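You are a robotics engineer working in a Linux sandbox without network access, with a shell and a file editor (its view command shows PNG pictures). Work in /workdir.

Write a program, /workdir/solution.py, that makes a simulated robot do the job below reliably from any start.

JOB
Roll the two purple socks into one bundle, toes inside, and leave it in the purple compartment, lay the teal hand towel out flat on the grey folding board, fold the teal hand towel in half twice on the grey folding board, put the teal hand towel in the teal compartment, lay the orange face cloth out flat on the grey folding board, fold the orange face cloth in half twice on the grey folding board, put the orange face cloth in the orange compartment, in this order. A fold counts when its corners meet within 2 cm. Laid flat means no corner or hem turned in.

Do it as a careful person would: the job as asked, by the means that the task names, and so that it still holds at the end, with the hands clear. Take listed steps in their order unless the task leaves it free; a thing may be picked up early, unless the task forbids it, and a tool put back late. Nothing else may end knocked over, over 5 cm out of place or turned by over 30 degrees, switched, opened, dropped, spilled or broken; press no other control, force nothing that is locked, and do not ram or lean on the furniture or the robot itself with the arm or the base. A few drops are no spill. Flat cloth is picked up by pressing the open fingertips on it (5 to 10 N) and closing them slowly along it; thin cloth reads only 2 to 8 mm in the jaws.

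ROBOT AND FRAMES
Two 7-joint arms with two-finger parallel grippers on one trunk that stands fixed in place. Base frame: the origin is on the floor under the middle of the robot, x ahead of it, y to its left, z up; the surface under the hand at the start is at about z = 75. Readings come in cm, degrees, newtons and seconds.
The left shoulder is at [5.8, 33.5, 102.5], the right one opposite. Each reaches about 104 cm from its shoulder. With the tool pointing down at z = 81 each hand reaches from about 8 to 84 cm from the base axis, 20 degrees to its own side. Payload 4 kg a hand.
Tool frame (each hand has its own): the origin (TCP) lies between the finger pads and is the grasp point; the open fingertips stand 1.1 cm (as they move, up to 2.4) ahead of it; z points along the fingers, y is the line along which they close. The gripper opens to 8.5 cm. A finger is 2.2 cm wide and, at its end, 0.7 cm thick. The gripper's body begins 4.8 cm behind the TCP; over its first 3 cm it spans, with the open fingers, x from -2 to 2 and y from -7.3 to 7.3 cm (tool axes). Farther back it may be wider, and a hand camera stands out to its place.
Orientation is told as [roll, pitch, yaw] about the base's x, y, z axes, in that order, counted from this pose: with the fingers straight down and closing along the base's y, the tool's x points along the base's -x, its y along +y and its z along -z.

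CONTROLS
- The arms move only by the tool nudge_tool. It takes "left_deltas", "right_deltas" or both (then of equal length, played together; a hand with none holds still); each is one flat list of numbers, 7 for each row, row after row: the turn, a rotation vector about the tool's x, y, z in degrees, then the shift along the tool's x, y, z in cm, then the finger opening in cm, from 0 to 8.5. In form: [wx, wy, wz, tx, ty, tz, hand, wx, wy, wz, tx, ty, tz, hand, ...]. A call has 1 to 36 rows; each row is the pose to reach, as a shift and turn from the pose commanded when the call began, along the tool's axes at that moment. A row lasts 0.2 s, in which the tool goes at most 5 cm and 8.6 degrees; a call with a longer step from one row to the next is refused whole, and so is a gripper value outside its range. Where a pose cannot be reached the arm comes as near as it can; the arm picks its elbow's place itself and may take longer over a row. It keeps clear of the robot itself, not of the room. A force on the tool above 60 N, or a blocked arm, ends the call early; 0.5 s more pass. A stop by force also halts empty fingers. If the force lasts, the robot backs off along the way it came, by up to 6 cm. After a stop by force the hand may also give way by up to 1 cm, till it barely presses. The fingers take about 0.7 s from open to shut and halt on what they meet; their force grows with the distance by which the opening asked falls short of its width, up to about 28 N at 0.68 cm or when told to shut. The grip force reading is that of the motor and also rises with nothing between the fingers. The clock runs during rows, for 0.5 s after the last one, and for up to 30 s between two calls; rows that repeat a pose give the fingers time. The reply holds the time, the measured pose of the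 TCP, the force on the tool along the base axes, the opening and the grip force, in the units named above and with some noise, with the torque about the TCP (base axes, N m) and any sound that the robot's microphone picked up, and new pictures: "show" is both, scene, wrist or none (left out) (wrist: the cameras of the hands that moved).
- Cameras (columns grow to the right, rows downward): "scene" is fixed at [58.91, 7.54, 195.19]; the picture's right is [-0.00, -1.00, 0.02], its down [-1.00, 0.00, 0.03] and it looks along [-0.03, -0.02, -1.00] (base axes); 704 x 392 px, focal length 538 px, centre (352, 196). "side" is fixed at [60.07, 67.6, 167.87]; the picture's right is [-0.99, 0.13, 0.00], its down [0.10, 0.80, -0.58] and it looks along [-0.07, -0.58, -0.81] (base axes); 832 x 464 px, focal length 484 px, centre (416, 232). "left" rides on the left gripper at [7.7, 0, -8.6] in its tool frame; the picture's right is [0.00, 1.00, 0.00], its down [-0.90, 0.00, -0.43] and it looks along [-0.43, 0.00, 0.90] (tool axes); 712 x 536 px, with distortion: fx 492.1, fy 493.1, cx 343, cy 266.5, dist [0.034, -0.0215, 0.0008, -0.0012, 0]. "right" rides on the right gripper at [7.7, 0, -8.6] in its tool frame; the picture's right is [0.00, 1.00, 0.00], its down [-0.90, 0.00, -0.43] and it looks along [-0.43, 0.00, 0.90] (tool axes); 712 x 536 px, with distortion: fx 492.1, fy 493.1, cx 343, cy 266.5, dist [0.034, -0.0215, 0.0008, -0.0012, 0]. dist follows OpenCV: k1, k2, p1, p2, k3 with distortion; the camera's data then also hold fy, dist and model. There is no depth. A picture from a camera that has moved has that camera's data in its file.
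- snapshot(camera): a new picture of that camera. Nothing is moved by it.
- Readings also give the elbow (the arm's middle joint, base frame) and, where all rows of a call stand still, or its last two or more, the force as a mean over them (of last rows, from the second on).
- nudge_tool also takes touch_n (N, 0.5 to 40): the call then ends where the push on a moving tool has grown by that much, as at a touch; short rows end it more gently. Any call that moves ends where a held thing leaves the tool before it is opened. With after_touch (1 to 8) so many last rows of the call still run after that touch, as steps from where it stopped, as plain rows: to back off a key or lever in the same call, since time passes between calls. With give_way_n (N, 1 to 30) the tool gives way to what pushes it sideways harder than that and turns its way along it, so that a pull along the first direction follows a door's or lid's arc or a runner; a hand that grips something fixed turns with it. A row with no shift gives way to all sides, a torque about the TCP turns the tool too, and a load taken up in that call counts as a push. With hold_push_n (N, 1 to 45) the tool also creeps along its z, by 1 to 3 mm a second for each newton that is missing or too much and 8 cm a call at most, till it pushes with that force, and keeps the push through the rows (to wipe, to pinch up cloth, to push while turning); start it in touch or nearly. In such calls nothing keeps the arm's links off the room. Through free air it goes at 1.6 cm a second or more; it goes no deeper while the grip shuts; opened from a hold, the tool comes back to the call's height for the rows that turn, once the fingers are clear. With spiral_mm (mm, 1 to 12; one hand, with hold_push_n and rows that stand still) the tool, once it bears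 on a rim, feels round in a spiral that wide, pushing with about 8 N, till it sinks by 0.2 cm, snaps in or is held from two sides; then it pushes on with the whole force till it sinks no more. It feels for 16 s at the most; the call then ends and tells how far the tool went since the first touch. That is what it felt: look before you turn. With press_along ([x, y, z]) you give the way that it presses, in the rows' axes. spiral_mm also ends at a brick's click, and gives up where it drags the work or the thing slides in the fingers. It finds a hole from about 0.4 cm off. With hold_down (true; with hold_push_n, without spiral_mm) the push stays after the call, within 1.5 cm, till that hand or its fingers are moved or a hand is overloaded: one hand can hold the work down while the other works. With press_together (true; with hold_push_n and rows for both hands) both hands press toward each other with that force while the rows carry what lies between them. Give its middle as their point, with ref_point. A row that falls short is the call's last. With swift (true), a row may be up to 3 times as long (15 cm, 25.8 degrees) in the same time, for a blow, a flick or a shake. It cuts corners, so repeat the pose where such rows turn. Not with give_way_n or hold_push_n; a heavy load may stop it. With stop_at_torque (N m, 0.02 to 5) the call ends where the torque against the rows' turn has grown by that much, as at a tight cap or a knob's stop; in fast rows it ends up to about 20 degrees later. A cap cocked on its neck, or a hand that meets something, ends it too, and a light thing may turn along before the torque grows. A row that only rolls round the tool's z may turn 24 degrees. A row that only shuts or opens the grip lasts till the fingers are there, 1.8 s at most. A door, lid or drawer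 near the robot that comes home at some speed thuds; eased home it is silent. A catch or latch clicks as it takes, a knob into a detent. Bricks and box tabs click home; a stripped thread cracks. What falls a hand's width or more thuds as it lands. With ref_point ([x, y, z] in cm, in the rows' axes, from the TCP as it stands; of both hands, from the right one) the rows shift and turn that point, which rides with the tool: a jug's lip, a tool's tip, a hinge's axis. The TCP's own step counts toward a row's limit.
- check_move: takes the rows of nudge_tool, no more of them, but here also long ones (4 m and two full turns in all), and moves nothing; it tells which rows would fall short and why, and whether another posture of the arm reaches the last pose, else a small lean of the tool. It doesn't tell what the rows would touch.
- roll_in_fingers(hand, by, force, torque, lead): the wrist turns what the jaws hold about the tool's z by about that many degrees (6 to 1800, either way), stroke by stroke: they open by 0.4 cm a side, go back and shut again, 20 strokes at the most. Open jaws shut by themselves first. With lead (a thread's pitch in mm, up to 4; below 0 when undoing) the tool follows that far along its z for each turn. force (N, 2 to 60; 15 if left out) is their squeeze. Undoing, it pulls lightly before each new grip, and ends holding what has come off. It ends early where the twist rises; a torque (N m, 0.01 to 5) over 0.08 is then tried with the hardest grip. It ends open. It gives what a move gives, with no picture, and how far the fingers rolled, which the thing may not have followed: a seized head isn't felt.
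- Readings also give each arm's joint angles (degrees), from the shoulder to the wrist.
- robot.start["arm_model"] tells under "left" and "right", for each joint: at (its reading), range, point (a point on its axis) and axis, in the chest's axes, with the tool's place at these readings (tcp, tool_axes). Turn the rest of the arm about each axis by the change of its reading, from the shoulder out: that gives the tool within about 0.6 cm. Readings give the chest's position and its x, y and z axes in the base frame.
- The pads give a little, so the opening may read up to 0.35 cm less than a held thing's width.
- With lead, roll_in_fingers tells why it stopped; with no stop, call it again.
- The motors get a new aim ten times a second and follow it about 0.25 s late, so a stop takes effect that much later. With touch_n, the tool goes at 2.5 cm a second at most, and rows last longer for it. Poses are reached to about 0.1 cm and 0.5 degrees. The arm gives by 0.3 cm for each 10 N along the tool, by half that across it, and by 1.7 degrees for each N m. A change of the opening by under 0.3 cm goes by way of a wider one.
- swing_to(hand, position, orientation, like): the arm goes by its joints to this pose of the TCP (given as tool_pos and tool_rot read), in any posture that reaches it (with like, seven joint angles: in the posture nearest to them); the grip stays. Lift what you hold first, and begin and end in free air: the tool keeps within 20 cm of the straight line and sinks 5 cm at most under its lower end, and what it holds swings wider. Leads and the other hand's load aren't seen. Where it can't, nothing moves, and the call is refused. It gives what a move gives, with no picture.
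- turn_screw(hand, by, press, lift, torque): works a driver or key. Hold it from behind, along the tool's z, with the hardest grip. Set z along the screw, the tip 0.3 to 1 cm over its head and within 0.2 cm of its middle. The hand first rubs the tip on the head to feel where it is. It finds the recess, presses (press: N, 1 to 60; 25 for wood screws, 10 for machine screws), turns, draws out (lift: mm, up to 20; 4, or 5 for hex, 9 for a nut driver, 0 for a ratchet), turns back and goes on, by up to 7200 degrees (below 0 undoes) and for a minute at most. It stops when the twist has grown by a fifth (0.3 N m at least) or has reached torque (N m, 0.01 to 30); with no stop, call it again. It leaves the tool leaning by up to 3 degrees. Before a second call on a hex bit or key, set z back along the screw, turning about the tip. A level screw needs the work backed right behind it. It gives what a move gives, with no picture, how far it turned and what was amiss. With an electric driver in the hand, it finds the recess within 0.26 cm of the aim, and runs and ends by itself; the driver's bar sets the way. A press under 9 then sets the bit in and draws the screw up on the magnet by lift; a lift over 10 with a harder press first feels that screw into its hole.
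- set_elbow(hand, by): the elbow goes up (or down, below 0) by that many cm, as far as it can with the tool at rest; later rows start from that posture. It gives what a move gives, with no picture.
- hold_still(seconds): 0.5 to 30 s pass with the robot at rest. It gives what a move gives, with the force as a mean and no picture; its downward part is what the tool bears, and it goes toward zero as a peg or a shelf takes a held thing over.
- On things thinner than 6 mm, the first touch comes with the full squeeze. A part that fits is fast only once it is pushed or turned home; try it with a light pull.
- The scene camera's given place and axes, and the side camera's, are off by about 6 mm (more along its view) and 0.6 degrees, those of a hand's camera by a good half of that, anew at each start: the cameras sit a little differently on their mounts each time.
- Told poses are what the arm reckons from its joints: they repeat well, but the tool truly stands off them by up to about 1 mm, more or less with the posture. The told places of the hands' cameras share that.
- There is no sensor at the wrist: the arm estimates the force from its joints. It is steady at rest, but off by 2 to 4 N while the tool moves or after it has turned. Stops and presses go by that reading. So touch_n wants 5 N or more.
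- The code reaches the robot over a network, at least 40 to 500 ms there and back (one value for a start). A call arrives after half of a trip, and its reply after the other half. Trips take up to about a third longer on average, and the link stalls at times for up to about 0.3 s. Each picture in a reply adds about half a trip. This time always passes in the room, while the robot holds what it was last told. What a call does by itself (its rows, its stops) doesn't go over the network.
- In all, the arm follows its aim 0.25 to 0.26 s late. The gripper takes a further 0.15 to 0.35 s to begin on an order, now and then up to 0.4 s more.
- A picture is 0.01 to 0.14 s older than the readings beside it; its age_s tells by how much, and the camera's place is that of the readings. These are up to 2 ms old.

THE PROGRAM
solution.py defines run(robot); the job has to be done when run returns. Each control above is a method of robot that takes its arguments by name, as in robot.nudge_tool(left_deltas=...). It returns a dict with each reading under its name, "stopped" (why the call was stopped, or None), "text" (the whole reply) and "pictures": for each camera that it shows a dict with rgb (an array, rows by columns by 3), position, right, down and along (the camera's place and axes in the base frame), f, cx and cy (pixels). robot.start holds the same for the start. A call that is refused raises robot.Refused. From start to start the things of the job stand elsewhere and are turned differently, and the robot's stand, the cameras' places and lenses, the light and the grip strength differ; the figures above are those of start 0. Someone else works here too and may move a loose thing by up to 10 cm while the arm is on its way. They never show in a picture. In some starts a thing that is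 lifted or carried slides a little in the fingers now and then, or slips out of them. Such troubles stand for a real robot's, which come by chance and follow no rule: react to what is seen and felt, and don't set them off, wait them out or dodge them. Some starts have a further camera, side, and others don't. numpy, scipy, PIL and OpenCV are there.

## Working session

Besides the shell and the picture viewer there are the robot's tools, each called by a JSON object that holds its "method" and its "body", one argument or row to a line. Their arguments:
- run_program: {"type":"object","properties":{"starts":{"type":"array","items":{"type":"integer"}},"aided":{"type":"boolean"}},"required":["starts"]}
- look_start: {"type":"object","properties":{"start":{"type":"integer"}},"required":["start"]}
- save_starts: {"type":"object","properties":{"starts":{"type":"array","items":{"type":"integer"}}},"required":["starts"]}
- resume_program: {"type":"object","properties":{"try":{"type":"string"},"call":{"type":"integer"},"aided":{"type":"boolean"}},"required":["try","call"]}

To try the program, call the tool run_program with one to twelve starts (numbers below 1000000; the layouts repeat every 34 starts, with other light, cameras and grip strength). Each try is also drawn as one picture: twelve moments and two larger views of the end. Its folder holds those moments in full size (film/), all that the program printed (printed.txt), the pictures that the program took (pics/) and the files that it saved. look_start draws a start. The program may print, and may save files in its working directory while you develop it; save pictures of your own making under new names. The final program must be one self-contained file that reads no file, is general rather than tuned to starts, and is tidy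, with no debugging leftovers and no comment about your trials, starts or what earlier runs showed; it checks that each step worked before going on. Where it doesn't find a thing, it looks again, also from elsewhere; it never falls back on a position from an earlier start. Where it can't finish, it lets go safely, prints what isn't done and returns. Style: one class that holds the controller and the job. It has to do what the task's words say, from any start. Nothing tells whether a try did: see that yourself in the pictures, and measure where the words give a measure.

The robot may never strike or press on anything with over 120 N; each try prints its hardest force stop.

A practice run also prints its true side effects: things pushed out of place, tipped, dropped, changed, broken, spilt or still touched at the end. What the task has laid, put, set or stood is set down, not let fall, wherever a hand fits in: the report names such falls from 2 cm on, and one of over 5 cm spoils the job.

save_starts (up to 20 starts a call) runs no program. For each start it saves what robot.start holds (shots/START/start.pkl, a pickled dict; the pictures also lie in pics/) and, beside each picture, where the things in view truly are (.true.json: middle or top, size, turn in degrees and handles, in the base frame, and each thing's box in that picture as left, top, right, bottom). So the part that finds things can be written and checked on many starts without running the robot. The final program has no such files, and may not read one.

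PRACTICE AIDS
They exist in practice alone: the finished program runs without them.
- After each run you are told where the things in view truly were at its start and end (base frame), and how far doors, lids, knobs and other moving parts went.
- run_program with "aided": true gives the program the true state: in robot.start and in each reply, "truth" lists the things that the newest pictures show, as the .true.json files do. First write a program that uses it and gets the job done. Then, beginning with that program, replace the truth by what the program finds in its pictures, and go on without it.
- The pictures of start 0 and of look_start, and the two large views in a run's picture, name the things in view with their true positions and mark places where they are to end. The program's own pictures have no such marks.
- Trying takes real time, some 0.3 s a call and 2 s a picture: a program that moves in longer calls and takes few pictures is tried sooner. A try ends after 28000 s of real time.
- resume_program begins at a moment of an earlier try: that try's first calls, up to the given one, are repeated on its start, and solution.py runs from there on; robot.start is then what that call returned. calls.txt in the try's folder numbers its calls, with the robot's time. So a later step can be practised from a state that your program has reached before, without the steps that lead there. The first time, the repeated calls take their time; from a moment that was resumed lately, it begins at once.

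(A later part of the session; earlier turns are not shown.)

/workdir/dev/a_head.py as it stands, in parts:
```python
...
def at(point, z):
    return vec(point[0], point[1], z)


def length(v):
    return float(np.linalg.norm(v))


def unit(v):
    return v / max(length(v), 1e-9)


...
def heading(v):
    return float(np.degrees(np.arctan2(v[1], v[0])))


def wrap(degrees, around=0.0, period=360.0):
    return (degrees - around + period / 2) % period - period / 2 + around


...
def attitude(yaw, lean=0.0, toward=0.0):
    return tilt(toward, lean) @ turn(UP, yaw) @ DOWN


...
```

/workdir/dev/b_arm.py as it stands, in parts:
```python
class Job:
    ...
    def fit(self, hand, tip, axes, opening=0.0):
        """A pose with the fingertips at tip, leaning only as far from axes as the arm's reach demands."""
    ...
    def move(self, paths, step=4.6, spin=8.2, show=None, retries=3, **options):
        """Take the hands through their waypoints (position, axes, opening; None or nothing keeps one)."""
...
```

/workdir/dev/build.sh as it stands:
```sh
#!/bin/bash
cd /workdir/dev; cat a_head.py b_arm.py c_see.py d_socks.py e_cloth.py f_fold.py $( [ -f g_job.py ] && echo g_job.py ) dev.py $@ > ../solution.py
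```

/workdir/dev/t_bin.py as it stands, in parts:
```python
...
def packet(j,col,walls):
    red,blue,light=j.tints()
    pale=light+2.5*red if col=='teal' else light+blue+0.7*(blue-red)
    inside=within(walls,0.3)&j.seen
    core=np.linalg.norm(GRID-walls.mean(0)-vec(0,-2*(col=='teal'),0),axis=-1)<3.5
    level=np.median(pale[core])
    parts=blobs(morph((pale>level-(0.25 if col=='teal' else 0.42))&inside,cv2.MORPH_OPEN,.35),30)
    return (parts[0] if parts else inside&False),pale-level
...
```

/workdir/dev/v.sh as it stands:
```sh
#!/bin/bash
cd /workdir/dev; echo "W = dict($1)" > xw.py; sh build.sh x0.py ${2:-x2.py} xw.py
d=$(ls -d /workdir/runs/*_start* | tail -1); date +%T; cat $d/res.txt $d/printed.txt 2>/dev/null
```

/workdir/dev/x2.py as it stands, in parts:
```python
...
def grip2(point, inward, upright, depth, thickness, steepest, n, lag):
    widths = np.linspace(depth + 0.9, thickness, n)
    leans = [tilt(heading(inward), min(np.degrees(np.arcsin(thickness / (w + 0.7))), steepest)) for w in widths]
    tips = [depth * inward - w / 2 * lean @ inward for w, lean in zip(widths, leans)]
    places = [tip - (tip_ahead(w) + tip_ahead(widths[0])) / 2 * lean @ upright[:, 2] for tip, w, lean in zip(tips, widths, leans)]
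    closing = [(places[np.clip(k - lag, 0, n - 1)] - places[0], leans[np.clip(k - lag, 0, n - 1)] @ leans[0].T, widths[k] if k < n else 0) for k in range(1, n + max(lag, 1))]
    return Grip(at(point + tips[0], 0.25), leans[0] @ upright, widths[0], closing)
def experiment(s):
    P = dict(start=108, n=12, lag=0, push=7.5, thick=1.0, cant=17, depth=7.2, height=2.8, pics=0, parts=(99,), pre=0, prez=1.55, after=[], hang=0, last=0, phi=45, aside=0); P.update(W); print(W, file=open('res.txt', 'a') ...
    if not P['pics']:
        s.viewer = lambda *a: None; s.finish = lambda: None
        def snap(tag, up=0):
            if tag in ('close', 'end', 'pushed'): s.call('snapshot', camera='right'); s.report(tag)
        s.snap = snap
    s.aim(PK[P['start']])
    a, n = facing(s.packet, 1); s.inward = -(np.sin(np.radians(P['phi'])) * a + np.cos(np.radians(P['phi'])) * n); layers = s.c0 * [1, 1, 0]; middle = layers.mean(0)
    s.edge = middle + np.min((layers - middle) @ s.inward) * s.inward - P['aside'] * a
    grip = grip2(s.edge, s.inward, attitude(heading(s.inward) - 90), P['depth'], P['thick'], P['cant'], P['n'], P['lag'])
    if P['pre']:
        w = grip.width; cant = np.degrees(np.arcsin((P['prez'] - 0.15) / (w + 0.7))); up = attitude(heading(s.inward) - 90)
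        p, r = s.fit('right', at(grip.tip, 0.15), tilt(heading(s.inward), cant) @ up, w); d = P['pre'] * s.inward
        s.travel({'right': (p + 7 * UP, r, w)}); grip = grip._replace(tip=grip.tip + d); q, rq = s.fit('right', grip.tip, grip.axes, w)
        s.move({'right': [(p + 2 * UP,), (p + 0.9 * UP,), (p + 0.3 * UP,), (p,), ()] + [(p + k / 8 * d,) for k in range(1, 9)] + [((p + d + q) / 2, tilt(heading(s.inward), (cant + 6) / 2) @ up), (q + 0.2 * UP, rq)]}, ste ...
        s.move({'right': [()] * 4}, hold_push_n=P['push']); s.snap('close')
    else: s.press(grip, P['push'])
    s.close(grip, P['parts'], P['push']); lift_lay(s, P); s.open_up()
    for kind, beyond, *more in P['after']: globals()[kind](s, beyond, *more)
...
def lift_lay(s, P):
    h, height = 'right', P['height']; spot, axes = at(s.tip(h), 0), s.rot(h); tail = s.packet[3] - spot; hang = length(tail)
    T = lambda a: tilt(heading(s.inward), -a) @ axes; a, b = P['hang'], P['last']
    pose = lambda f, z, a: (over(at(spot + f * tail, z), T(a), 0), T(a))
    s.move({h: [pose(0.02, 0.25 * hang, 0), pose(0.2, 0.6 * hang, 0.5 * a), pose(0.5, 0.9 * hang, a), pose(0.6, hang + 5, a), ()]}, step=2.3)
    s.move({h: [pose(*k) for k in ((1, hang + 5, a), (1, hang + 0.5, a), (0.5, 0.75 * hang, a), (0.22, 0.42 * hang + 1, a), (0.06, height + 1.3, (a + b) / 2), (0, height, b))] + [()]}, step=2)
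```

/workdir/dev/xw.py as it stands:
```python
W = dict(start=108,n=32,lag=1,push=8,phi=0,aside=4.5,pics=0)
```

```bash
cd /workdir/dev; grep -n -A32 "def stow_cloth" old/v14/f_fold.py | head -60; python3 - <<'E'
import re
s=open('x2.py').read()
s=s.replace("tail = s.packet[3] - spot; hang = length(tail)\n    T =","tail = s.packet[3] - spot; tail = (tail @ s.inward) * s.inward if P['straight'] else tail; hang = length(tail)\n    T =").replace("aside=0);","aside=0, straight=0);")
open('x2.py','w').write(s)
E
./v.sh "start=108,n=32,lag=1,push=8,phi=0,aside=5.5,straight=1,pics=0"
```

```text
173:    def stow_cloth(self, colour, stay, layers):
174-        """Carry the quartered cloth hanging and lay it in its compartment; gives its four corners there, or None."""
175-        hand, way_of = HANDS[stay], self.P['stow']
176-        self.check_sorter(colour)
177-        gripped = self.grip_packet(colour, stay, layers)
178-        if gripped is None:
179-            return None
180-        self.note('pinched')
181-        (packet, layers), walls, spot, axes = gripped, self.destination(colour), at(self.tip(hand), 0), self.rot(hand)
182-        tail, square = packet[2 + stay] - spot, facing(walls, stay)
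183-        hang = length(tail)
184-        lifting = [at(spot + f * tail, z * hang) for f, z in ((0.02, 0.25), (0.2, 0.6), (0.5, 0.9))] + [at(spot + 0.6 * tail, hang + 5)]
185-        self.move({hand: [self.fit(hand, p, axes) for p in lifting] + [()]}, step=2.3)
186-        self.note('hanging')
187-        twist = turn(UP, wrap(heading(square[0]) - heading(facing(packet, stay)[0])))
188-        spare = max(length(walls[0] - walls[1]) - length(packet[0] - packet[1]) - 7, 0) / 2
189-        goal = walls.mean(0) + twist @ (spot - packet.mean(0)) + (0.2, spare) @ square
190-        tail, axes, back, floor = twist @ tail, twist @ axes, unit(square.sum(0)), self.floor_z()
191-        laying = ((1, hang + 5 - floor), (1, hang + 0.5), (0.5, 0.75 * hang), (0.22, 0.42 * hang + 1), (0.06, way_of['height'] + 1.3), (0, way_of['height']))
192-        if self.holds(hand):
193-            self.move({hand: [self.fit(hand, at(goal + f * tail, floor + z), axes) for f, z in laying] + [()]}, step=2, show='wrist')
194-        self.note('put', dict(goal=goal, expected=goal + (packet - spot) @ twist.T))
195-        self.release(hand, back, way_of)
196-        return self.view_stowed(colour, stay, layers @ twist.T)
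197-
198-    def destination(self, colour):
199-        return self.bins[colour]
200-
201-    def floor_z(self):
202-        return FLOOR
203-
204-    def release(self, hand, back, way_of):
205-        point = self.pos(hand) + 2.5 * back + 0.6 * UP
21:26:32
{'start': 108, 'n': 32, 'lag': 1, 'push': 8, 'phi': 0, 'aside': 2.5, 'pics': 0}
close    tip in 6.8 z 1.0 o 1.44 F [ 3 -3  7] | in  5.7  5.4  5.0  4.7 | side -0.7 -0.6 -0.2  0.3 | z  1.4  2.1  2.9  6.0 | gap 1.32 duv [[-0.2, -0.3], [-0.6, -0.6], [-1.1, -0.9]]
end      tip in 2.2 z 9.8 o 5.26 F [ 0  0 -1] | in  0.6  0.7  0.8  1.1 | side -0.4  0.2  0.8  1.6 | z  0.3  0.7  1.1  1.9 | gap 2.47 duv [[-0.5, 0.1], [-1.1, 0.3], [-1.9, 0.6]]
```

{"method": "resume_program", "body": {
  "try": "016_start108",
  "call": 72,
  "aided": true
}}

```text
start 108: the program ran to its end; ended at 224 s after 12 calls; force stops 0; side effects: none; picture: runs/034_start108/film.png
truly, at the start (base frame, cm): purple compartment top [43.9, -50.0, 75.5], turned -90.0 degrees; purple sock middle [49.7, 1.7, 76.5], its own corners (two of the hem, then the upper outer ends) [[36.5, -12.2, 76.8], [57.6, -2.5, 76.3], [58.6, 19.9, 76.4], [50.5, 19.9, 76.7]], the middle of its top edge [47.6, 0.3, 76.4], 100% lying open; purple sock middle [62.5, -4.3, 76.5], its own corners (two of the hem, then the upper outer ends) [[49.3, -18.2, 76.8], [70.4, -8.5, 76.3], [71.4, 13.9, 76.4], [63.3, 13.9, 76.7]], the middle of its top edge [60.4, -5.7, 76.4], 100% lying open; teal hand towel middle [62.5, 34.1, 77.1], its own corners [[50.6, 42.9, 76.2], [53.9, 25.1, 75.7], [68.8, 25.3, 79.9], [70.7, 43.5, 77.6]], 36% lying open; grey folding board top [53.5, -1.2, 76.2], turned -90.0 degrees; teal compartment top [61.1, -41.5, 75.5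], turned -90.0 degrees; orange face cloth middle [43.9, 33.6, 77.0], its own corners [[48.6, 41.6, 81.5], [37.7, 42.5, 76.6], [39.1, 28.3, 80.9], [49.4, 25.0, 75.7]], 45% lying open; orange compartment top [43.9, -34.3, 75.5], turned -90.0 degrees; cream wash tray middle [54.0, 34.1, 76.7], turned -88.0 degrees; grey folding board middle [53.5, -1.2, 75.6], turned -90.0 degrees; wooden linen sorter middle [52.5, -41.5, 76.6], turned -90.0 degrees
truly, at the end (base frame, cm): purple compartment top [43.9, -50.0, 75.5], turned -90.0 degrees; purple sock middle [50.5, 65.8, 80.6], its own corners (two of the hem, then the upper outer ends) [[48.5, 59.5, 76.2], [54.8, 70.9, 77.1], [45.1, 72.0, 79.3], [45.3, 65.1, 79.7]], the middle of its top edge [53.2, 63.8, 80.8], 38% lying open; purple sock middle [40.6, -72.3, 77.6], its own corners (two of the hem, then the upper outer ends) [[29.8, -69.9, 75.1], [40.4, -78.3, 77.6], [46.5, -69.0, 77.6], [41.5, -67.5, 77.1]], the middle of its top edge [42.9, -71.5, 79.7], 42% lying open; teal hand towel middle [44.5, -10.9, 77.4], its own corners [[36.7, -18.8, 78.2], [37.5, -20.1, 77.4], [37.7, -20.0, 76.9], [37.6, -18.7, 76.5]], 27% lying open; grey folding board top [53.5, -1.2, 76.2], turned -90.0 degrees; teal compartment top [61.1, -41.5, 75.5], turned -90.0 degrees; orange face cloth middle [44.3, 33.6, 76.9], its own corners [[51.3, 42.0, 81.0], [37.7, 42.5, 76.5], [39.0, 28.3, 80.8], [49.4, 25.0, 75.6]], 50% lying open; orange compartment top [43.9, -34.3, 75.5], turned -90.0 degrees; grey folding board middle [53.5, -1.2, 75.6], turned -90.0 degrees; wooden linen sorter middle [52.5, -41.5, 76.6], turned -90.0 degrees; cream wash tray middle [54.0, 34.1, 76.7], turned -88.0 degrees; folded grey t-shirt middle [42.1,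 70.0, 78.1], turned -89.0 degrees; folded grey t-shirt middle [41.6, 69.4, 76.0], turned -91.0 degrees
```

```bash
/workdir/dev/v.sh "start=105,n=32,lag=1,push=8,phi=0,aside=5.5,straight=1,pics=0"
```

```text
21:28:52
{'start': 108, 'n': 32, 'lag': 1, 'push': 8, 'phi': 0, 'aside': 5.5, 'straight': 1, 'pics': 0}
close    tip in 6.6 z 1.3 o 1.44 F [ 3 -4  8] | in  2.6  2.7  3.1  5.3 | side -2.1 -1.8 -1.1  0.3 | z  2.5  3.1  3.8  6.4 | gap 4.33 duv [[-0.3, 0.1], [-1.0, 0.6], [-2.2, 2.9]]
end      tip in 2.0 z 9.8 o 5.26 F [ 1  0 -1] | in  1.1 -0.1  0.2  0.3 | side -0.1 -0.6 -0.1  0.5 | z  0.3  0.7  1.2  2.0 | gap 1.56 duv [[0.4, -1.2], [-0.1, -0.9], [-0.7, -0.8]]
```

{"method": "resume_program", "body": {
  "try": "016_start105",
  "call": 87,
  "aided": true
}}

```text
start 105: the program ran to its end; ended at 283 s after 12 calls; force stops 0; side effects: none; picture: runs/035_start105/film.png
truly, at the start (base frame, cm): purple compartment top [48.9, -50.0, 75.5], turned -90.0 degrees; purple sock middle [54.7, 1.7, 76.5], its own corners (two of the hem, then the upper outer ends) [[41.5, -12.2, 76.8], [62.6, -2.5, 76.3], [63.6, 19.9, 76.4], [55.5, 19.9, 76.7]], the middle of its top edge [52.6, 0.3, 76.4], 100% lying open; purple sock middle [67.5, -4.3, 76.5], its own corners (two of the hem, then the upper outer ends) [[54.3, -18.2, 76.8], [75.4, -8.5, 76.3], [76.4, 13.9, 76.4], [68.3, 13.9, 76.7]], the middle of its top edge [65.4, -5.7, 76.4], 100% lying open; teal hand towel middle [67.1, 35.2, 77.1], its own corners [[55.5, 44.2, 76.2], [58.4, 26.4, 75.7], [73.3, 26.3, 79.9], [75.6, 44.4, 77.6]], 35% lying open; grey folding board top [58.5, -1.2, 76.2], turned -90.0 degrees; teal compartment top [66.1, -41.5, 75.5], turned -90.0 degrees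; orange face cloth middle [48.6, 35.1, 77.0], its own corners [[53.4, 43.0, 81.5], [42.5, 44.1, 76.6], [43.6, 29.8, 80.9], [53.9, 26.4, 75.7]], 44% lying open; orange compartment top [48.9, -34.3, 75.5], turned -90.0 degrees; grey folding board middle [58.5, -1.2, 75.6], turned -90.0 degrees; cream wash tray middle [58.7, 35.3, 76.7], turned -89.0 degrees; wooden linen sorter middle [57.5, -41.5, 76.6], turned -90.0 degrees
truly, at the end (base frame, cm): purple compartment top [48.9, -50.0, 75.5], turned -90.0 degrees; purple sock middle [57.8, 65.0, 79.2], its own corners (two of the hem, then the upper outer ends) [[54.6, 59.4, 76.6], [59.7, 69.7, 75.7], [54.0, 71.9, 79.7], [53.4, 65.9, 82.5]], the middle of its top edge [57.6, 61.9, 80.1], 37% lying open; purple sock middle [44.9, -72.8, 77.7], its own corners (two of the hem, then the upper outer ends) [[35.5, -69.3, 75.2], [42.5, -78.9, 77.7], [51.5, -69.5, 77.2], [46.7, -67.9, 77.1]], the middle of its top edge [46.9, -72.4, 79.7], 46% lying open; teal hand towel middle [49.4, -11.2, 77.5], its own corners [[42.5, -19.9, 77.8], [44.2, -21.4, 77.3], [43.9, -21.1, 76.8], [45.1, -20.4, 76.5]], 28% lying open; grey folding board top [58.5, -1.2, 76.2], turned -90.0 degrees; teal compartment top [66.1, -41.5, 75.5], turned -90.0 degrees; orange face cloth middle [48.9, 35.0, 76.9], its own corners [[56.3, 43.3, 80.9], [42.5, 44.1, 76.5], [43.6, 29.8, 80.8], [53.9, 26.3, 75.6]], 49% lying open; orange compartment top [48.9, -34.3, 75.5], turned -90.0 degrees; grey folding board middle [58.5, -1.2, 75.6], turned -90.0 degrees; wooden linen sorter middle [57.5, -41.5, 76.6], turned -90.0 degrees; cream wash tray middle [58.7, 35.3, 76.7], turned -89.0 degrees; folded grey t-shirt middle [47.1, 70.0, 78.1], turned -89.0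 degrees; folded grey t-shirt middle [46.6, 69.4, 76.0], turned -91.0 degrees
```

```bash
/workdir/dev/v.sh "start=108,n=32,lag=1,push=8,phi=0,aside=2.5,straight=1,pics=0"
```

```text
21:31:14
{'start': 105, 'n': 32, 'lag': 1, 'push': 8, 'phi': 0, 'aside': 5.5, 'straight': 1, 'pics': 0}
close    tip in 6.5 z 1.1 o 1.60 F [-2 -4  8] | in  3.6  2.3  2.9  5.4 | side -1.1 -1.7 -1.6 -0.2 | z  0.8  1.2  1.7  7.3 | gap 4.74 duv [[0.6, -1.4], [0.5, -0.8], [-0.8, 1.8]]
end      tip in 1.9 z 9.7 o 5.18 F [1 1 0] | in -0.3 -0.6 -0.1 -0.2 | side -0.8 -0.9 -0.7  0.1 | z  0.3  0.6  1.1  1.6 | gap 2.65 duv [[0.1, -0.3], [-0.1, 0.2], [-0.9, 0.1]]
```

```bash
cd /workdir/dev; python3 - <<'E'
s=open('x2.py').read()
s=s.replace("    grip = grip2(s.edge, s.inward, attitude(heading(s.inward) - 90),","""    if P['phi'] == 90: s.edge = s.edge + P['aside'] * (a - n)
    if P['phi'] == 270: s.edge = s.packet[2] + P['aside'] * unit(s.packet[3] - s.packet[2]); s.far = s.packet[1]
    if P['phi'] == 180: s.edge = s.packet[0] + P['aside'] * unit(s.packet[3] - s.packet[0]); s.far = s.packet[1]
    grip = grip2(s.edge, s.inward, attitude(wrap(heading(s.inward) - 90, -75, 180)),""")
s=s.replace("tail = s.packet[3] - spot; tail = (","tail = getattr(s, 'far', s.packet[3]) - spot; tail = (").replace("hang = length(tail)\n    T =","hang = length(tail) + P['more']\n    T =").replace("straight=0);","straight=0, more=0);")
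open('x2.py','w').write(s)
E
./v.sh "start=108,n=32,lag=1,push=8,phi=90,aside=8.5,straight=1,more=2,pics=1"
```

```text
21:33:04
{'start': 105, 'n': 32, 'lag': 1, 'push': 8, 'phi': 0, 'aside': 5.5, 'straight': 1, 'pics': 0}
close    tip in 6.5 z 1.1 o 1.60 F [-2 -4  8] | in  3.6  2.3  2.9  5.4 | side -1.1 -1.7 -1.6 -0.2 | z  0.8  1.2  1.7  7.3 | gap 4.74 duv [[0.6, -1.4], [0.5, -0.8], [-0.8, 1.8]]
end      tip in 1.9 z 9.7 o 5.18 F [1 1 0] | in -0.3 -0.6 -0.1 -0.2 | side -0.8 -0.9 -0.7  0.1 | z  0.3  0.6  1.1  1.6 | gap 2.65 duv [[0.1, -0.3], [-0.1, 0.2], [-0.9, 0.1]]
```

{"method": "resume_program", "body": {
  "try": "016_start108",
  "call": 72,
  "aided": true
}}

```text
start 108: the program ran to its end; ended at 230 s after 16 calls; force stops 0; side effects: none; picture: runs/036_start108/film.png
truly, at the start (base frame, cm): purple compartment top [43.9, -50.0, 75.5], turned -90.0 degrees; purple sock middle [49.7, 1.7, 76.5], its own corners (two of the hem, then the upper outer ends) [[36.5, -12.2, 76.8], [57.6, -2.5, 76.3], [58.6, 19.9, 76.4], [50.5, 19.9, 76.7]], the middle of its top edge [47.6, 0.3, 76.4], 100% lying open; purple sock middle [62.5, -4.3, 76.5], its own corners (two of the hem, then the upper outer ends) [[49.3, -18.2, 76.8], [70.4, -8.5, 76.3], [71.4, 13.9, 76.4], [63.3, 13.9, 76.7]], the middle of its top edge [60.4, -5.7, 76.4], 100% lying open; teal hand towel middle [62.5, 34.1, 77.1], its own corners [[50.6, 42.9, 76.2], [53.9, 25.1, 75.7], [68.8, 25.3, 79.9], [70.7, 43.5, 77.6]], 36% lying open; grey folding board top [53.5, -1.2, 76.2], turned -90.0 degrees; teal compartment top [61.1, -41.5, 75.5], turned -90.0 degrees; orange face cloth middle [43.9, 33.6, 77.0], its own corners [[48.6, 41.6, 81.5], [37.7, 42.5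, 76.6], [39.1, 28.3, 80.9], [49.4, 25.0, 75.7]], 45% lying open; orange compartment top [43.9, -34.3, 75.5], turned -90.0 degrees; cream wash tray middle [54.0, 34.1, 76.7], turned -88.0 degrees; grey folding board middle [53.5, -1.2, 75.6], turned -90.0 degrees; wooden linen sorter middle [52.5, -41.5, 76.6], turned -90.0 degrees
truly, at the end (base frame, cm): purple compartment top [43.9, -50.0, 75.5], turned -90.0 degrees; purple sock middle [50.5, 65.8, 80.6], its own corners (two of the hem, then the upper outer ends) [[48.5, 59.5, 76.2], [54.8, 70.9, 77.1], [45.1, 72.0, 79.3], [45.3, 65.1, 79.7]], the middle of its top edge [53.2, 63.8, 80.8], 38% lying open; purple sock middle [40.6, -72.3, 77.6], its own corners (two of the hem, then the upper outer ends) [[29.8, -69.9, 75.1], [40.4, -78.3, 77.6], [46.5, -69.0, 77.6], [41.5, -67.5, 77.1]], the middle of its top edge [42.9, -71.5, 79.7], 42% lying open; teal hand towel middle [44.7, -11.0, 77.8], its own corners [[37.3, -18.4, 78.3], [37.5, -19.5, 77.5], [37.6, -18.7, 77.0], [37.7, -17.9, 76.5]], 24% lying open; grey folding board top [53.5, -1.2, 76.2], turned -90.0 degrees; teal compartment top [61.1, -41.5, 75.5], turned -90.0 degrees; orange face cloth middle [44.3, 33.6, 76.9], its own corners [[51.3, 42.0, 81.0], [37.7, 42.5, 76.5], [39.0, 28.3, 80.8], [49.4, 25.0, 75.6]], 50% lying open; orange compartment top [43.9, -34.3, 75.5], turned -90.0 degrees; grey folding board middle [53.5, -1.2, 75.6], turned -90.0 degrees; wooden linen sorter middle [52.5, -41.5, 76.6], turned -90.0 degrees; cream wash tray middle [54.0, 34.1, 76.7], turned -88.0 degrees
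```

```bash
/workdir/dev/v.sh "start=108,n=32,lag=1,push=8,phi=270,aside=9,straight=1,more=2,pics=1"
```

```text
21:35:28
{'start': 108, 'n': 32, 'lag': 1, 'push': 8, 'phi': 90, 'aside': 8.5, 'straight': 1, 'more': 2, 'pics': 1}
end      tip in 2.0 z 9.7 o 5.18 F [ 0  0 -2] | in  0.2  0.4  0.1  0.1 | side  1.9  1.2  0.8  0.7 | z  0.3  0.8  1.3  2.1 | gap 1.61 duv [[0.2, -0.7], [-0.2, -1.1], [-0.2, -1.2]]
```

{"method": "resume_program", "body": {
  "try": "016_start108",
  "call": 72,
  "aided": true
}}

```text
start 108: the program ran to its end; ended at 229 s after 16 calls; force stops 0; side effects: none; picture: runs/037_start108/film.png
truly, at the start (base frame, cm): purple compartment top [43.9, -50.0, 75.5], turned -90.0 degrees; purple sock middle [49.7, 1.7, 76.5], its own corners (two of the hem, then the upper outer ends) [[36.5, -12.2, 76.8], [57.6, -2.5, 76.3], [58.6, 19.9, 76.4], [50.5, 19.9, 76.7]], the middle of its top edge [47.6, 0.3, 76.4], 100% lying open; purple sock middle [62.5, -4.3, 76.5], its own corners (two of the hem, then the upper outer ends) [[49.3, -18.2, 76.8], [70.4, -8.5, 76.3], [71.4, 13.9, 76.4], [63.3, 13.9, 76.7]], the middle of its top edge [60.4, -5.7, 76.4], 100% lying open; teal hand towel middle [62.5, 34.1, 77.1], its own corners [[50.6, 42.9, 76.2], [53.9, 25.1, 75.7], [68.8, 25.3, 79.9], [70.7, 43.5, 77.6]], 36% lying open; grey folding board top [53.5, -1.2, 76.2], turned -90.0 degrees; teal compartment top [61.1, -41.5, 75.5], turned -90.0 degrees; orange face cloth middle [43.9, 33.6, 77.0], its own corners [[48.6, 41.6, 81.5], [37.7, 42.5, 76.6], [39.1, 28.3, 80.9], [49.4, 25.0, 75.7]], 45% lying open; orange compartment top [43.9, -34.3, 75.5], turned -90.0 degrees; cream wash tray middle [54.0, 34.1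, 76.7], turned -88.0 degrees; grey folding board middle [53.5, -1.2, 75.6], turned -90.0 degrees; wooden linen sorter middle [52.5, -41.5, 76.6], turned -90.0 degrees
truly, at the end (base frame, cm): purple compartment top [43.9, -50.0, 75.5], turned -90.0 degrees; purple sock middle [50.5, 65.8, 80.6], its own corners (two of the hem, then the upper outer ends) [[48.5, 59.5, 76.2], [54.8, 70.9, 77.1], [45.1, 72.0, 79.3], [45.3, 65.1, 79.7]], the middle of its top edge [53.2, 63.8, 80.8], 38% lying open; purple sock middle [40.6, -72.3, 77.6], its own corners (two of the hem, then the upper outer ends) [[29.8, -69.9, 75.1], [40.4, -78.3, 77.6], [46.5, -69.0, 77.6], [41.5, -67.5, 77.1]], the middle of its top edge [42.9, -71.5, 79.7], 42% lying open; teal hand towel middle [43.4, -11.1, 78.0], its own corners [[38.2, -19.8, 78.5], [37.1, -20.0, 77.7], [37.4, -19.6, 77.2], [37.6, -18.9, 76.6]], 23% lying open; grey folding board top [53.5, -1.2, 76.2], turned -90.0 degrees; teal compartment top [61.1, -41.5, 75.5], turned -90.0 degrees; orange face cloth middle [44.3, 33.6, 76.9], its own corners [[51.3, 42.0, 81.0], [37.7, 42.5, 76.5], [39.0, 28.3, 80.8], [49.4, 25.0, 75.6]], 50% lying open; orange compartment top [43.9, -34.3, 75.5], turned -90.0 degrees; grey folding board middle [53.5, -1.2, 75.6], turned -90.0 degrees; wooden linen sorter middle [52.5, -41.5, 76.6], turned -90.0 degrees; cream wash tray middle [54.0, 34.1, 76.7], turned -88.0 degrees
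```

```bash
/workdir/dev/v.sh "start=105,n=32,lag=1,push=8,phi=270,aside=9,straight=1,more=2,pics=0"
```

```text
21:37:34
{'start': 108, 'n': 32, 'lag': 1, 'push': 8, 'phi': 270, 'aside': 9, 'straight': 1, 'more': 2, 'pics': 1}
end      tip in 1.8 z 9.7 o 5.18 F [ 0  0 -1] | in -0.2 -0.3  0.3 -1.0 | side -0.9 -0.3 -0.3  0.6 | z  0.4  1.0  1.5  2.3 | gap 1.21 duv [[0.1, -0.6], [-0.5, -0.6], [0.8, -1.6]]
```

```bash
cd /workdir; cat dev/xw.py; ls -d runs/03*; cat runs/036_start108/res.txt runs/037_start108/res.txt; ls runs/037_start108
```

```text
W = dict(start=105,n=32,lag=1,push=8,phi=270,aside=9,straight=1,more=2,pics=0)
runs/030_start105
runs/031_start105
runs/032_start105
runs/033_start108
runs/034_start108
runs/035_start105
runs/036_start108
runs/037_start108
{'start': 108, 'n': 32, 'lag': 1, 'push': 8, 'phi': 90, 'aside': 8.5, 'straight': 1, 'more': 2, 'pics': 1}
end      tip in 2.0 z 9.7 o 5.18 F [ 0  0 -2] | in  0.2  0.4  0.1  0.1 | side  1.9  1.2  0.8  0.7 | z  0.3  0.8  1.3  2.1 | gap 1.61 duv [[0.2, -0.7], [-0.2, -1.1], [-0.2, -1.2]]
{'start': 108, 'n': 32, 'lag': 1, 'push': 8, 'phi': 270, 'aside': 9, 'straight': 1, 'more': 2, 'pics': 1}
end      tip in 1.8 z 9.7 o 5.18 F [ 0  0 -1] | in -0.2 -0.3  0.3 -1.0 | side -0.9 -0.3 -0.3  0.6 | z  0.4  1.0  1.5  2.3 | gap 1.21 duv [[0.1, -0.6], [-0.5, -0.6], [0.8, -1.6]]
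calls.txt
data.jsonl
film
film.png
log.txt
pics
printed.txt
res.txt
sheet.jpg
solution.py
```

View /workdir/runs/037_start108/sheet.jpg

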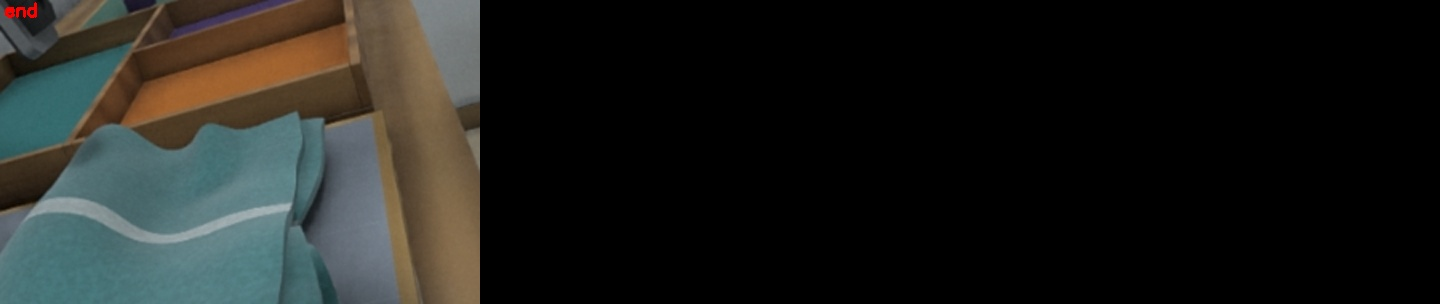

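{"method": "resume_program", "body": {
  "try": "016_start105",
  "call": 87,
  "aided": true
}}

```text
start 105: the program ran to its end; ended at 281 s after 12 calls; force stops 0; side effects: none; picture: runs/038_start105/film.png
truly, at the start (base frame, cm): purple compartment top [48.9, -50.0, 75.5], turned -90.0 degrees; purple sock middle [54.7, 1.7, 76.5], its own corners (two of the hem, then the upper outer ends) [[41.5, -12.2, 76.8], [62.6, -2.5, 76.3], [63.6, 19.9, 76.4], [55.5, 19.9, 76.7]], the middle of its top edge [52.6, 0.3, 76.4], 100% lying open; purple sock middle [67.5, -4.3, 76.5], its own corners (two of the hem, then the upper outer ends) [[54.3, -18.2, 76.8], [75.4, -8.5, 76.3], [76.4, 13.9, 76.4], [68.3, 13.9, 76.7]], the middle of its top edge [65.4, -5.7, 76.4], 100% lying open; teal hand towel middle [67.1, 35.2, 77.1], its own corners [[55.5, 44.2, 76.2], [58.4, 26.4, 75.7], [73.3, 26.3, 79.9], [75.6, 44.4, 77.6]], 35% lying open; grey folding board top [58.5, -1.2, 76.2], turned -90.0 degrees; teal compartment top [66.1, -41.5, 75.5], turned -90.0 degrees; orange face cloth middle [48.6, 35.1, 77.0], its own corners [[53.4, 43.0, 81.5], [42.5, 44.1, 76.6], [43.6, 29.8, 80.9], [53.9, 26.4, 75.7]], 44% lying open; orange compartment top [48.9, -34.3, 75.5], turned -90.0 degrees; grey folding board middle [58.5, -1.2, 75.6], turned -90.0 degrees; cream wash tray middle [58.7, 35.3, 76.7], turned -89.0 degrees; wooden linen sorter middle [57.5, -41.5, 76.6], turned -90.0 degrees
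truly, at the end (base frame, cm): purple compartment top [48.9, -50.0, 75.5], turned -90.0 degrees; purple sock middle [57.8, 65.0, 79.2], its own corners (two of the hem, then the upper outer ends) [[54.6, 59.4, 76.6], [59.7, 69.7, 75.7], [54.0, 71.9, 79.7], [53.4, 65.9, 82.5]], the middle of its top edge [57.6, 61.9, 80.1], 37% lying open; purple sock middle [44.9, -72.8, 77.7], its own corners (two of the hem, then the upper outer ends) [[35.5, -69.3, 75.2], [42.5, -78.9, 77.7], [51.5, -69.5, 77.2], [46.7, -67.9, 77.1]], the middle of its top edge [46.9, -72.4, 79.7], 46% lying open; teal hand towel middle [48.5, -11.1, 78.0], its own corners [[43.8, -20.5, 78.5], [44.1, -21.2, 77.4], [43.4, -20.1, 77.3], [43.7, -18.8, 76.5]], 23% lying open; grey folding board top [58.5, -1.2, 76.2], turned -90.0 degrees; teal compartment top [66.1, -41.5, 75.5], turned -90.0 degrees; orange face cloth middle [48.9, 35.0, 76.9], its own corners [[56.3, 43.3, 80.9], [42.5, 44.1, 76.5], [43.6, 29.8, 80.8], [53.9, 26.3, 75.6]], 49% lying open; orange compartment top [48.9, -34.3, 75.5], turned -90.0 degrees; grey folding board middle [58.5, -1.2, 75.6], turned -90.0 degrees; cream wash tray middle [58.7, 35.3, 76.7], turned -89.0 degrees; wooden linen sorter middle [57.5, -41.5, 76.6], turned -90.0 degrees; folded grey t-shirt middle [47.1, 70.0, 78.1], turned -89.0 degrees; folded grey t-shirt middle [46.6, 69.4, 76.0], turned -91.0 degrees
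```

```bash
/workdir/dev/v.sh "start=105,n=32,lag=1,push=8,phi=90,aside=9,straight=1,more=2,pics=0"; grep -h C0 /workdir/runs/035_start105/log.txt /workdir/runs/037_start108/log.txt; grep -E "STROKE|PACKET|F1ERR|FOLD|STOW" /workdir/runs/016_start108/log.txt | head -20
```

```text
21:52:37
{'start': 105, 'n': 32, 'lag': 1, 'push': 8, 'phi': 270, 'aside': 9, 'straight': 1, 'more': 2, 'pics': 0}
close    tip in 6.5 z 1.1 o 1.63 F [ 6 -3  6] | in -0.1  0.0 -0.1  0.0 | side -0.0  0.0 -0.1 -0.2 | z  0.3  1.1  1.3  2.9 | gap 1.97 duv [[-0.1, 0.0], [0.0, 0.1], [-0.1, 0.2]]
end      tip in 1.8 z 9.8 o 5.28 F [ 1 -2  1] | in  0.6 -0.4 -0.6 -1.2 | side -1.3 -0.4 -0.1  0.8 | z  0.3  1.1  1.2  2.3 | gap 2.43 duv [[1.0, -0.9], [1.2, -1.2], [1.8, -2.1]]
[255.9    1 #1] C0 [-14.2 -18.9   0.3 -15.5 -19.3   1.1 -15.  -20.1   1.2 -15.9 -18.5   2.7]
[198.5    0 #1] C0 [-16.1 -18.6   0.3 -16.4 -18.7   0.9 -16.1 -19.1   1.3 -16.3 -17.9   2.1]
[135.3  799 #47] FOLD {'f1': 4, 'pinch2': (0.8, 14), 'stow': {'thick': 1.7, 'cant': 26, 'height': 3.6}}
[158.7  895 #57] F1ERR [-0.4 -1.1] [ 0.1 -0.6] true [-15.4  20.2 -15.8  19.1 -15.6 -18.4 -15.5 -19. ]
[188.0 1015 #68] PACKET est [-0.  -0.7 -0.3 -2.2 -0.1 -1.5] gap 2.18
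[188.0 1015 #68] PACKET tru [-0.2 -0.5  0.3 -1.7  0.4 -1.2] gap 1.73 at [-15.8 -18.7   0.5]
[188.0 1015 #68] STROKE 1.55 {'right': [-0.2, 1.6]}
[196.5 1044 #71] PACKET est [-0.3 -0.  -0.8 -0.7 -1.   0.5] gap 1.19
[196.5 1044 #71] PACKET tru [-0.3 -0.1  0.  -0.5 -0.2  0.7] gap 1.22 at [-15.9 -18.6   0.3]
[196.5 1044 #71] STOW {'thick': 1.0, 'cant': 17, 'height': 2.8}
[198.5 1049 #72] PACKET est [-0.3 -0.  -0.8 -0.7 -1.   0.5] gap 1.18
[198.5 1049 #72] PACKET tru [-0.3 -0.1  0.  -0.5 -0.2  0.7] gap 1.22 at [-15.9 -18.6   0.3]
[222.4 1235 #81] PACKET est [-0.3 -0.  -0.8 -0.4 -1.1  0.4] gap 1.14
[222.4 1235 #81] PACKET tru [-1.2 -0.8 -1.6 -1.2 -2.5 -0.3] gap 2.52 at [ -9.9 -13.6   0.3]
[222.4 1235 #81] STOW {'thick': 1.3, 'cant': 26, 'height': 3.6}
[228.2 1248 #83] PACKET est [-0.3 -0.  -0.8 -0.3 -1.1  0.4] gap 1.14
[228.2 1248 #83] PACKET tru [-1.2 -0.8 -1.6 -1.2 -2.5 -0.3] gap 2.52 at [ -9.9 -13.6   0.3]
[265.3 1450 #94] STOWED est [-0.3 -0.1 -1.9 -0.3 -1.1  0.3] gap 1.93
[265.3 1450 #94] STOWED tru [-0.9 -1.2 -1.6 -1.3 -2.7 -0.4] gap 2.73 at [  3.8 -51.   -0.3]
[385.3 2076 #135] FOLD {'f1': 12, 'pinch2': (0.8, 14), 'stow': {'thick': 1.3, 'cant': 26, 'height': 3.6}}
[403.9 2159 #143] F1ERR [-1. -1.] [ 0.3 -0.7] true [-13.8  19.9 -14.8  18.9 -17.  -18.9 -16.7 -19.6]
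[403.9 2159 #143] STROKE 0.7 {'right': [-1.6, -0.7]}
```

```bash
cd /workdir/dev; python3 - <<'E'
s=open('x2.py').read()
s=s.replace("    T = lambda a:","""    if P['low']:
        s.move({h: [s.fit(h, at(spot + d * s.inward, z), axes) for d, z in ((0, 3), (0.5, P['low']), (-4, P['low']), (-5, height))] + [()]}, step=1.5); return
    T = lambda a:""").replace("more=0);","more=0, low=0);")
open('x2.py','w').write(s)
E
./v.sh "start=108,n=32,lag=1,push=8,phi=0,aside=5.5,straight=1,low=6,pics=0" >/dev/null
```

```text
(no output)
```

{"method": "resume_program", "body": {
  "try": "016_start108",
  "call": 72,
  "aided": true
}}

```text
start 108: the program ran to its end; ended at 219 s after 11 calls; force stops 0; side effects: none; picture: runs/039_start108/film.png
truly, at the start (base frame, cm): purple compartment top [43.9, -50.0, 75.5], turned -90.0 degrees; purple sock middle [49.7, 1.7, 76.5], its own corners (two of the hem, then the upper outer ends) [[36.5, -12.2, 76.8], [57.6, -2.5, 76.3], [58.6, 19.9, 76.4], [50.5, 19.9, 76.7]], the middle of its top edge [47.6, 0.3, 76.4], 100% lying open; purple sock middle [62.5, -4.3, 76.5], its own corners (two of the hem, then the upper outer ends) [[49.3, -18.2, 76.8], [70.4, -8.5, 76.3], [71.4, 13.9, 76.4], [63.3, 13.9, 76.7]], the middle of its top edge [60.4, -5.7, 76.4], 100% lying open; teal hand towel middle [62.5, 34.1, 77.1], its own corners [[50.6, 42.9, 76.2], [53.9, 25.1, 75.7], [68.8, 25.3, 79.9], [70.7, 43.5, 77.6]], 36% lying open; grey folding board top [53.5, -1.2, 76.2], turned -90.0 degrees; teal compartment top [61.1, -41.5, 75.5], turned -90.0 degrees; orange face cloth middle [43.9, 33.6, 77.0], its own corners [[48.6, 41.6, 81.5], [37.7, 42.5, 76.6], [39.1, 28.3, 80.9], [49.4, 25.0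, 75.7]], 45% lying open; orange compartment top [43.9, -34.3, 75.5], turned -90.0 degrees; cream wash tray middle [54.0, 34.1, 76.7], turned -88.0 degrees; grey folding board middle [53.5, -1.2, 75.6], turned -90.0 degrees; wooden linen sorter middle [52.5, -41.5, 76.6], turned -90.0 degrees
truly, at the end (base frame, cm): purple compartment top [43.9, -50.0, 75.5], turned -90.0 degrees; purple sock middle [50.5, 65.8, 80.6], its own corners (two of the hem, then the upper outer ends) [[48.5, 59.5, 76.2], [54.8, 70.9, 77.1], [45.1, 72.0, 79.3], [45.3, 65.1, 79.7]], the middle of its top edge [53.2, 63.8, 80.8], 38% lying open; purple sock middle [40.6, -72.3, 77.6], its own corners (two of the hem, then the upper outer ends) [[29.8, -69.9, 75.1], [40.4, -78.3, 77.6], [46.5, -69.0, 77.6], [41.5, -67.5, 77.1]], the middle of its top edge [42.9, -71.5, 79.7], 42% lying open; teal hand towel middle [43.6, -15.6, 77.4], its own corners [[36.5, -23.9, 78.3], [37.2, -25.1, 77.3], [37.4, -25.0, 76.8], [37.3, -24.2, 76.4]], 27% lying open; grey folding board top [53.5, -1.2, 76.2], turned -90.0 degrees; teal compartment top [61.1, -41.5, 75.5], turned -90.0 degrees; orange face cloth middle [44.3, 33.6, 76.9], its own corners [[51.3, 42.0, 81.0], [37.7, 42.5, 76.5], [39.0, 28.3, 80.8], [49.4, 25.0, 75.6]], 50% lying open; orange compartment top [43.9, -34.3, 75.5], turned -90.0 degrees; wooden linen sorter middle [52.5, -41.5, 76.6], turned -90.0 degrees; cream wash tray middle [54.0, 34.1, 76.7], turned -88.0 degrees; grey folding board middle [53.5, -1.2, 75.6], turned -90.0 degrees; folded grey t-shirt middle [42.1, 70.0, 78.1], turned -89.0 degrees; folded grey t-shirt middle [41.6, 69.4, 76.0], turned -91.0 degrees
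```

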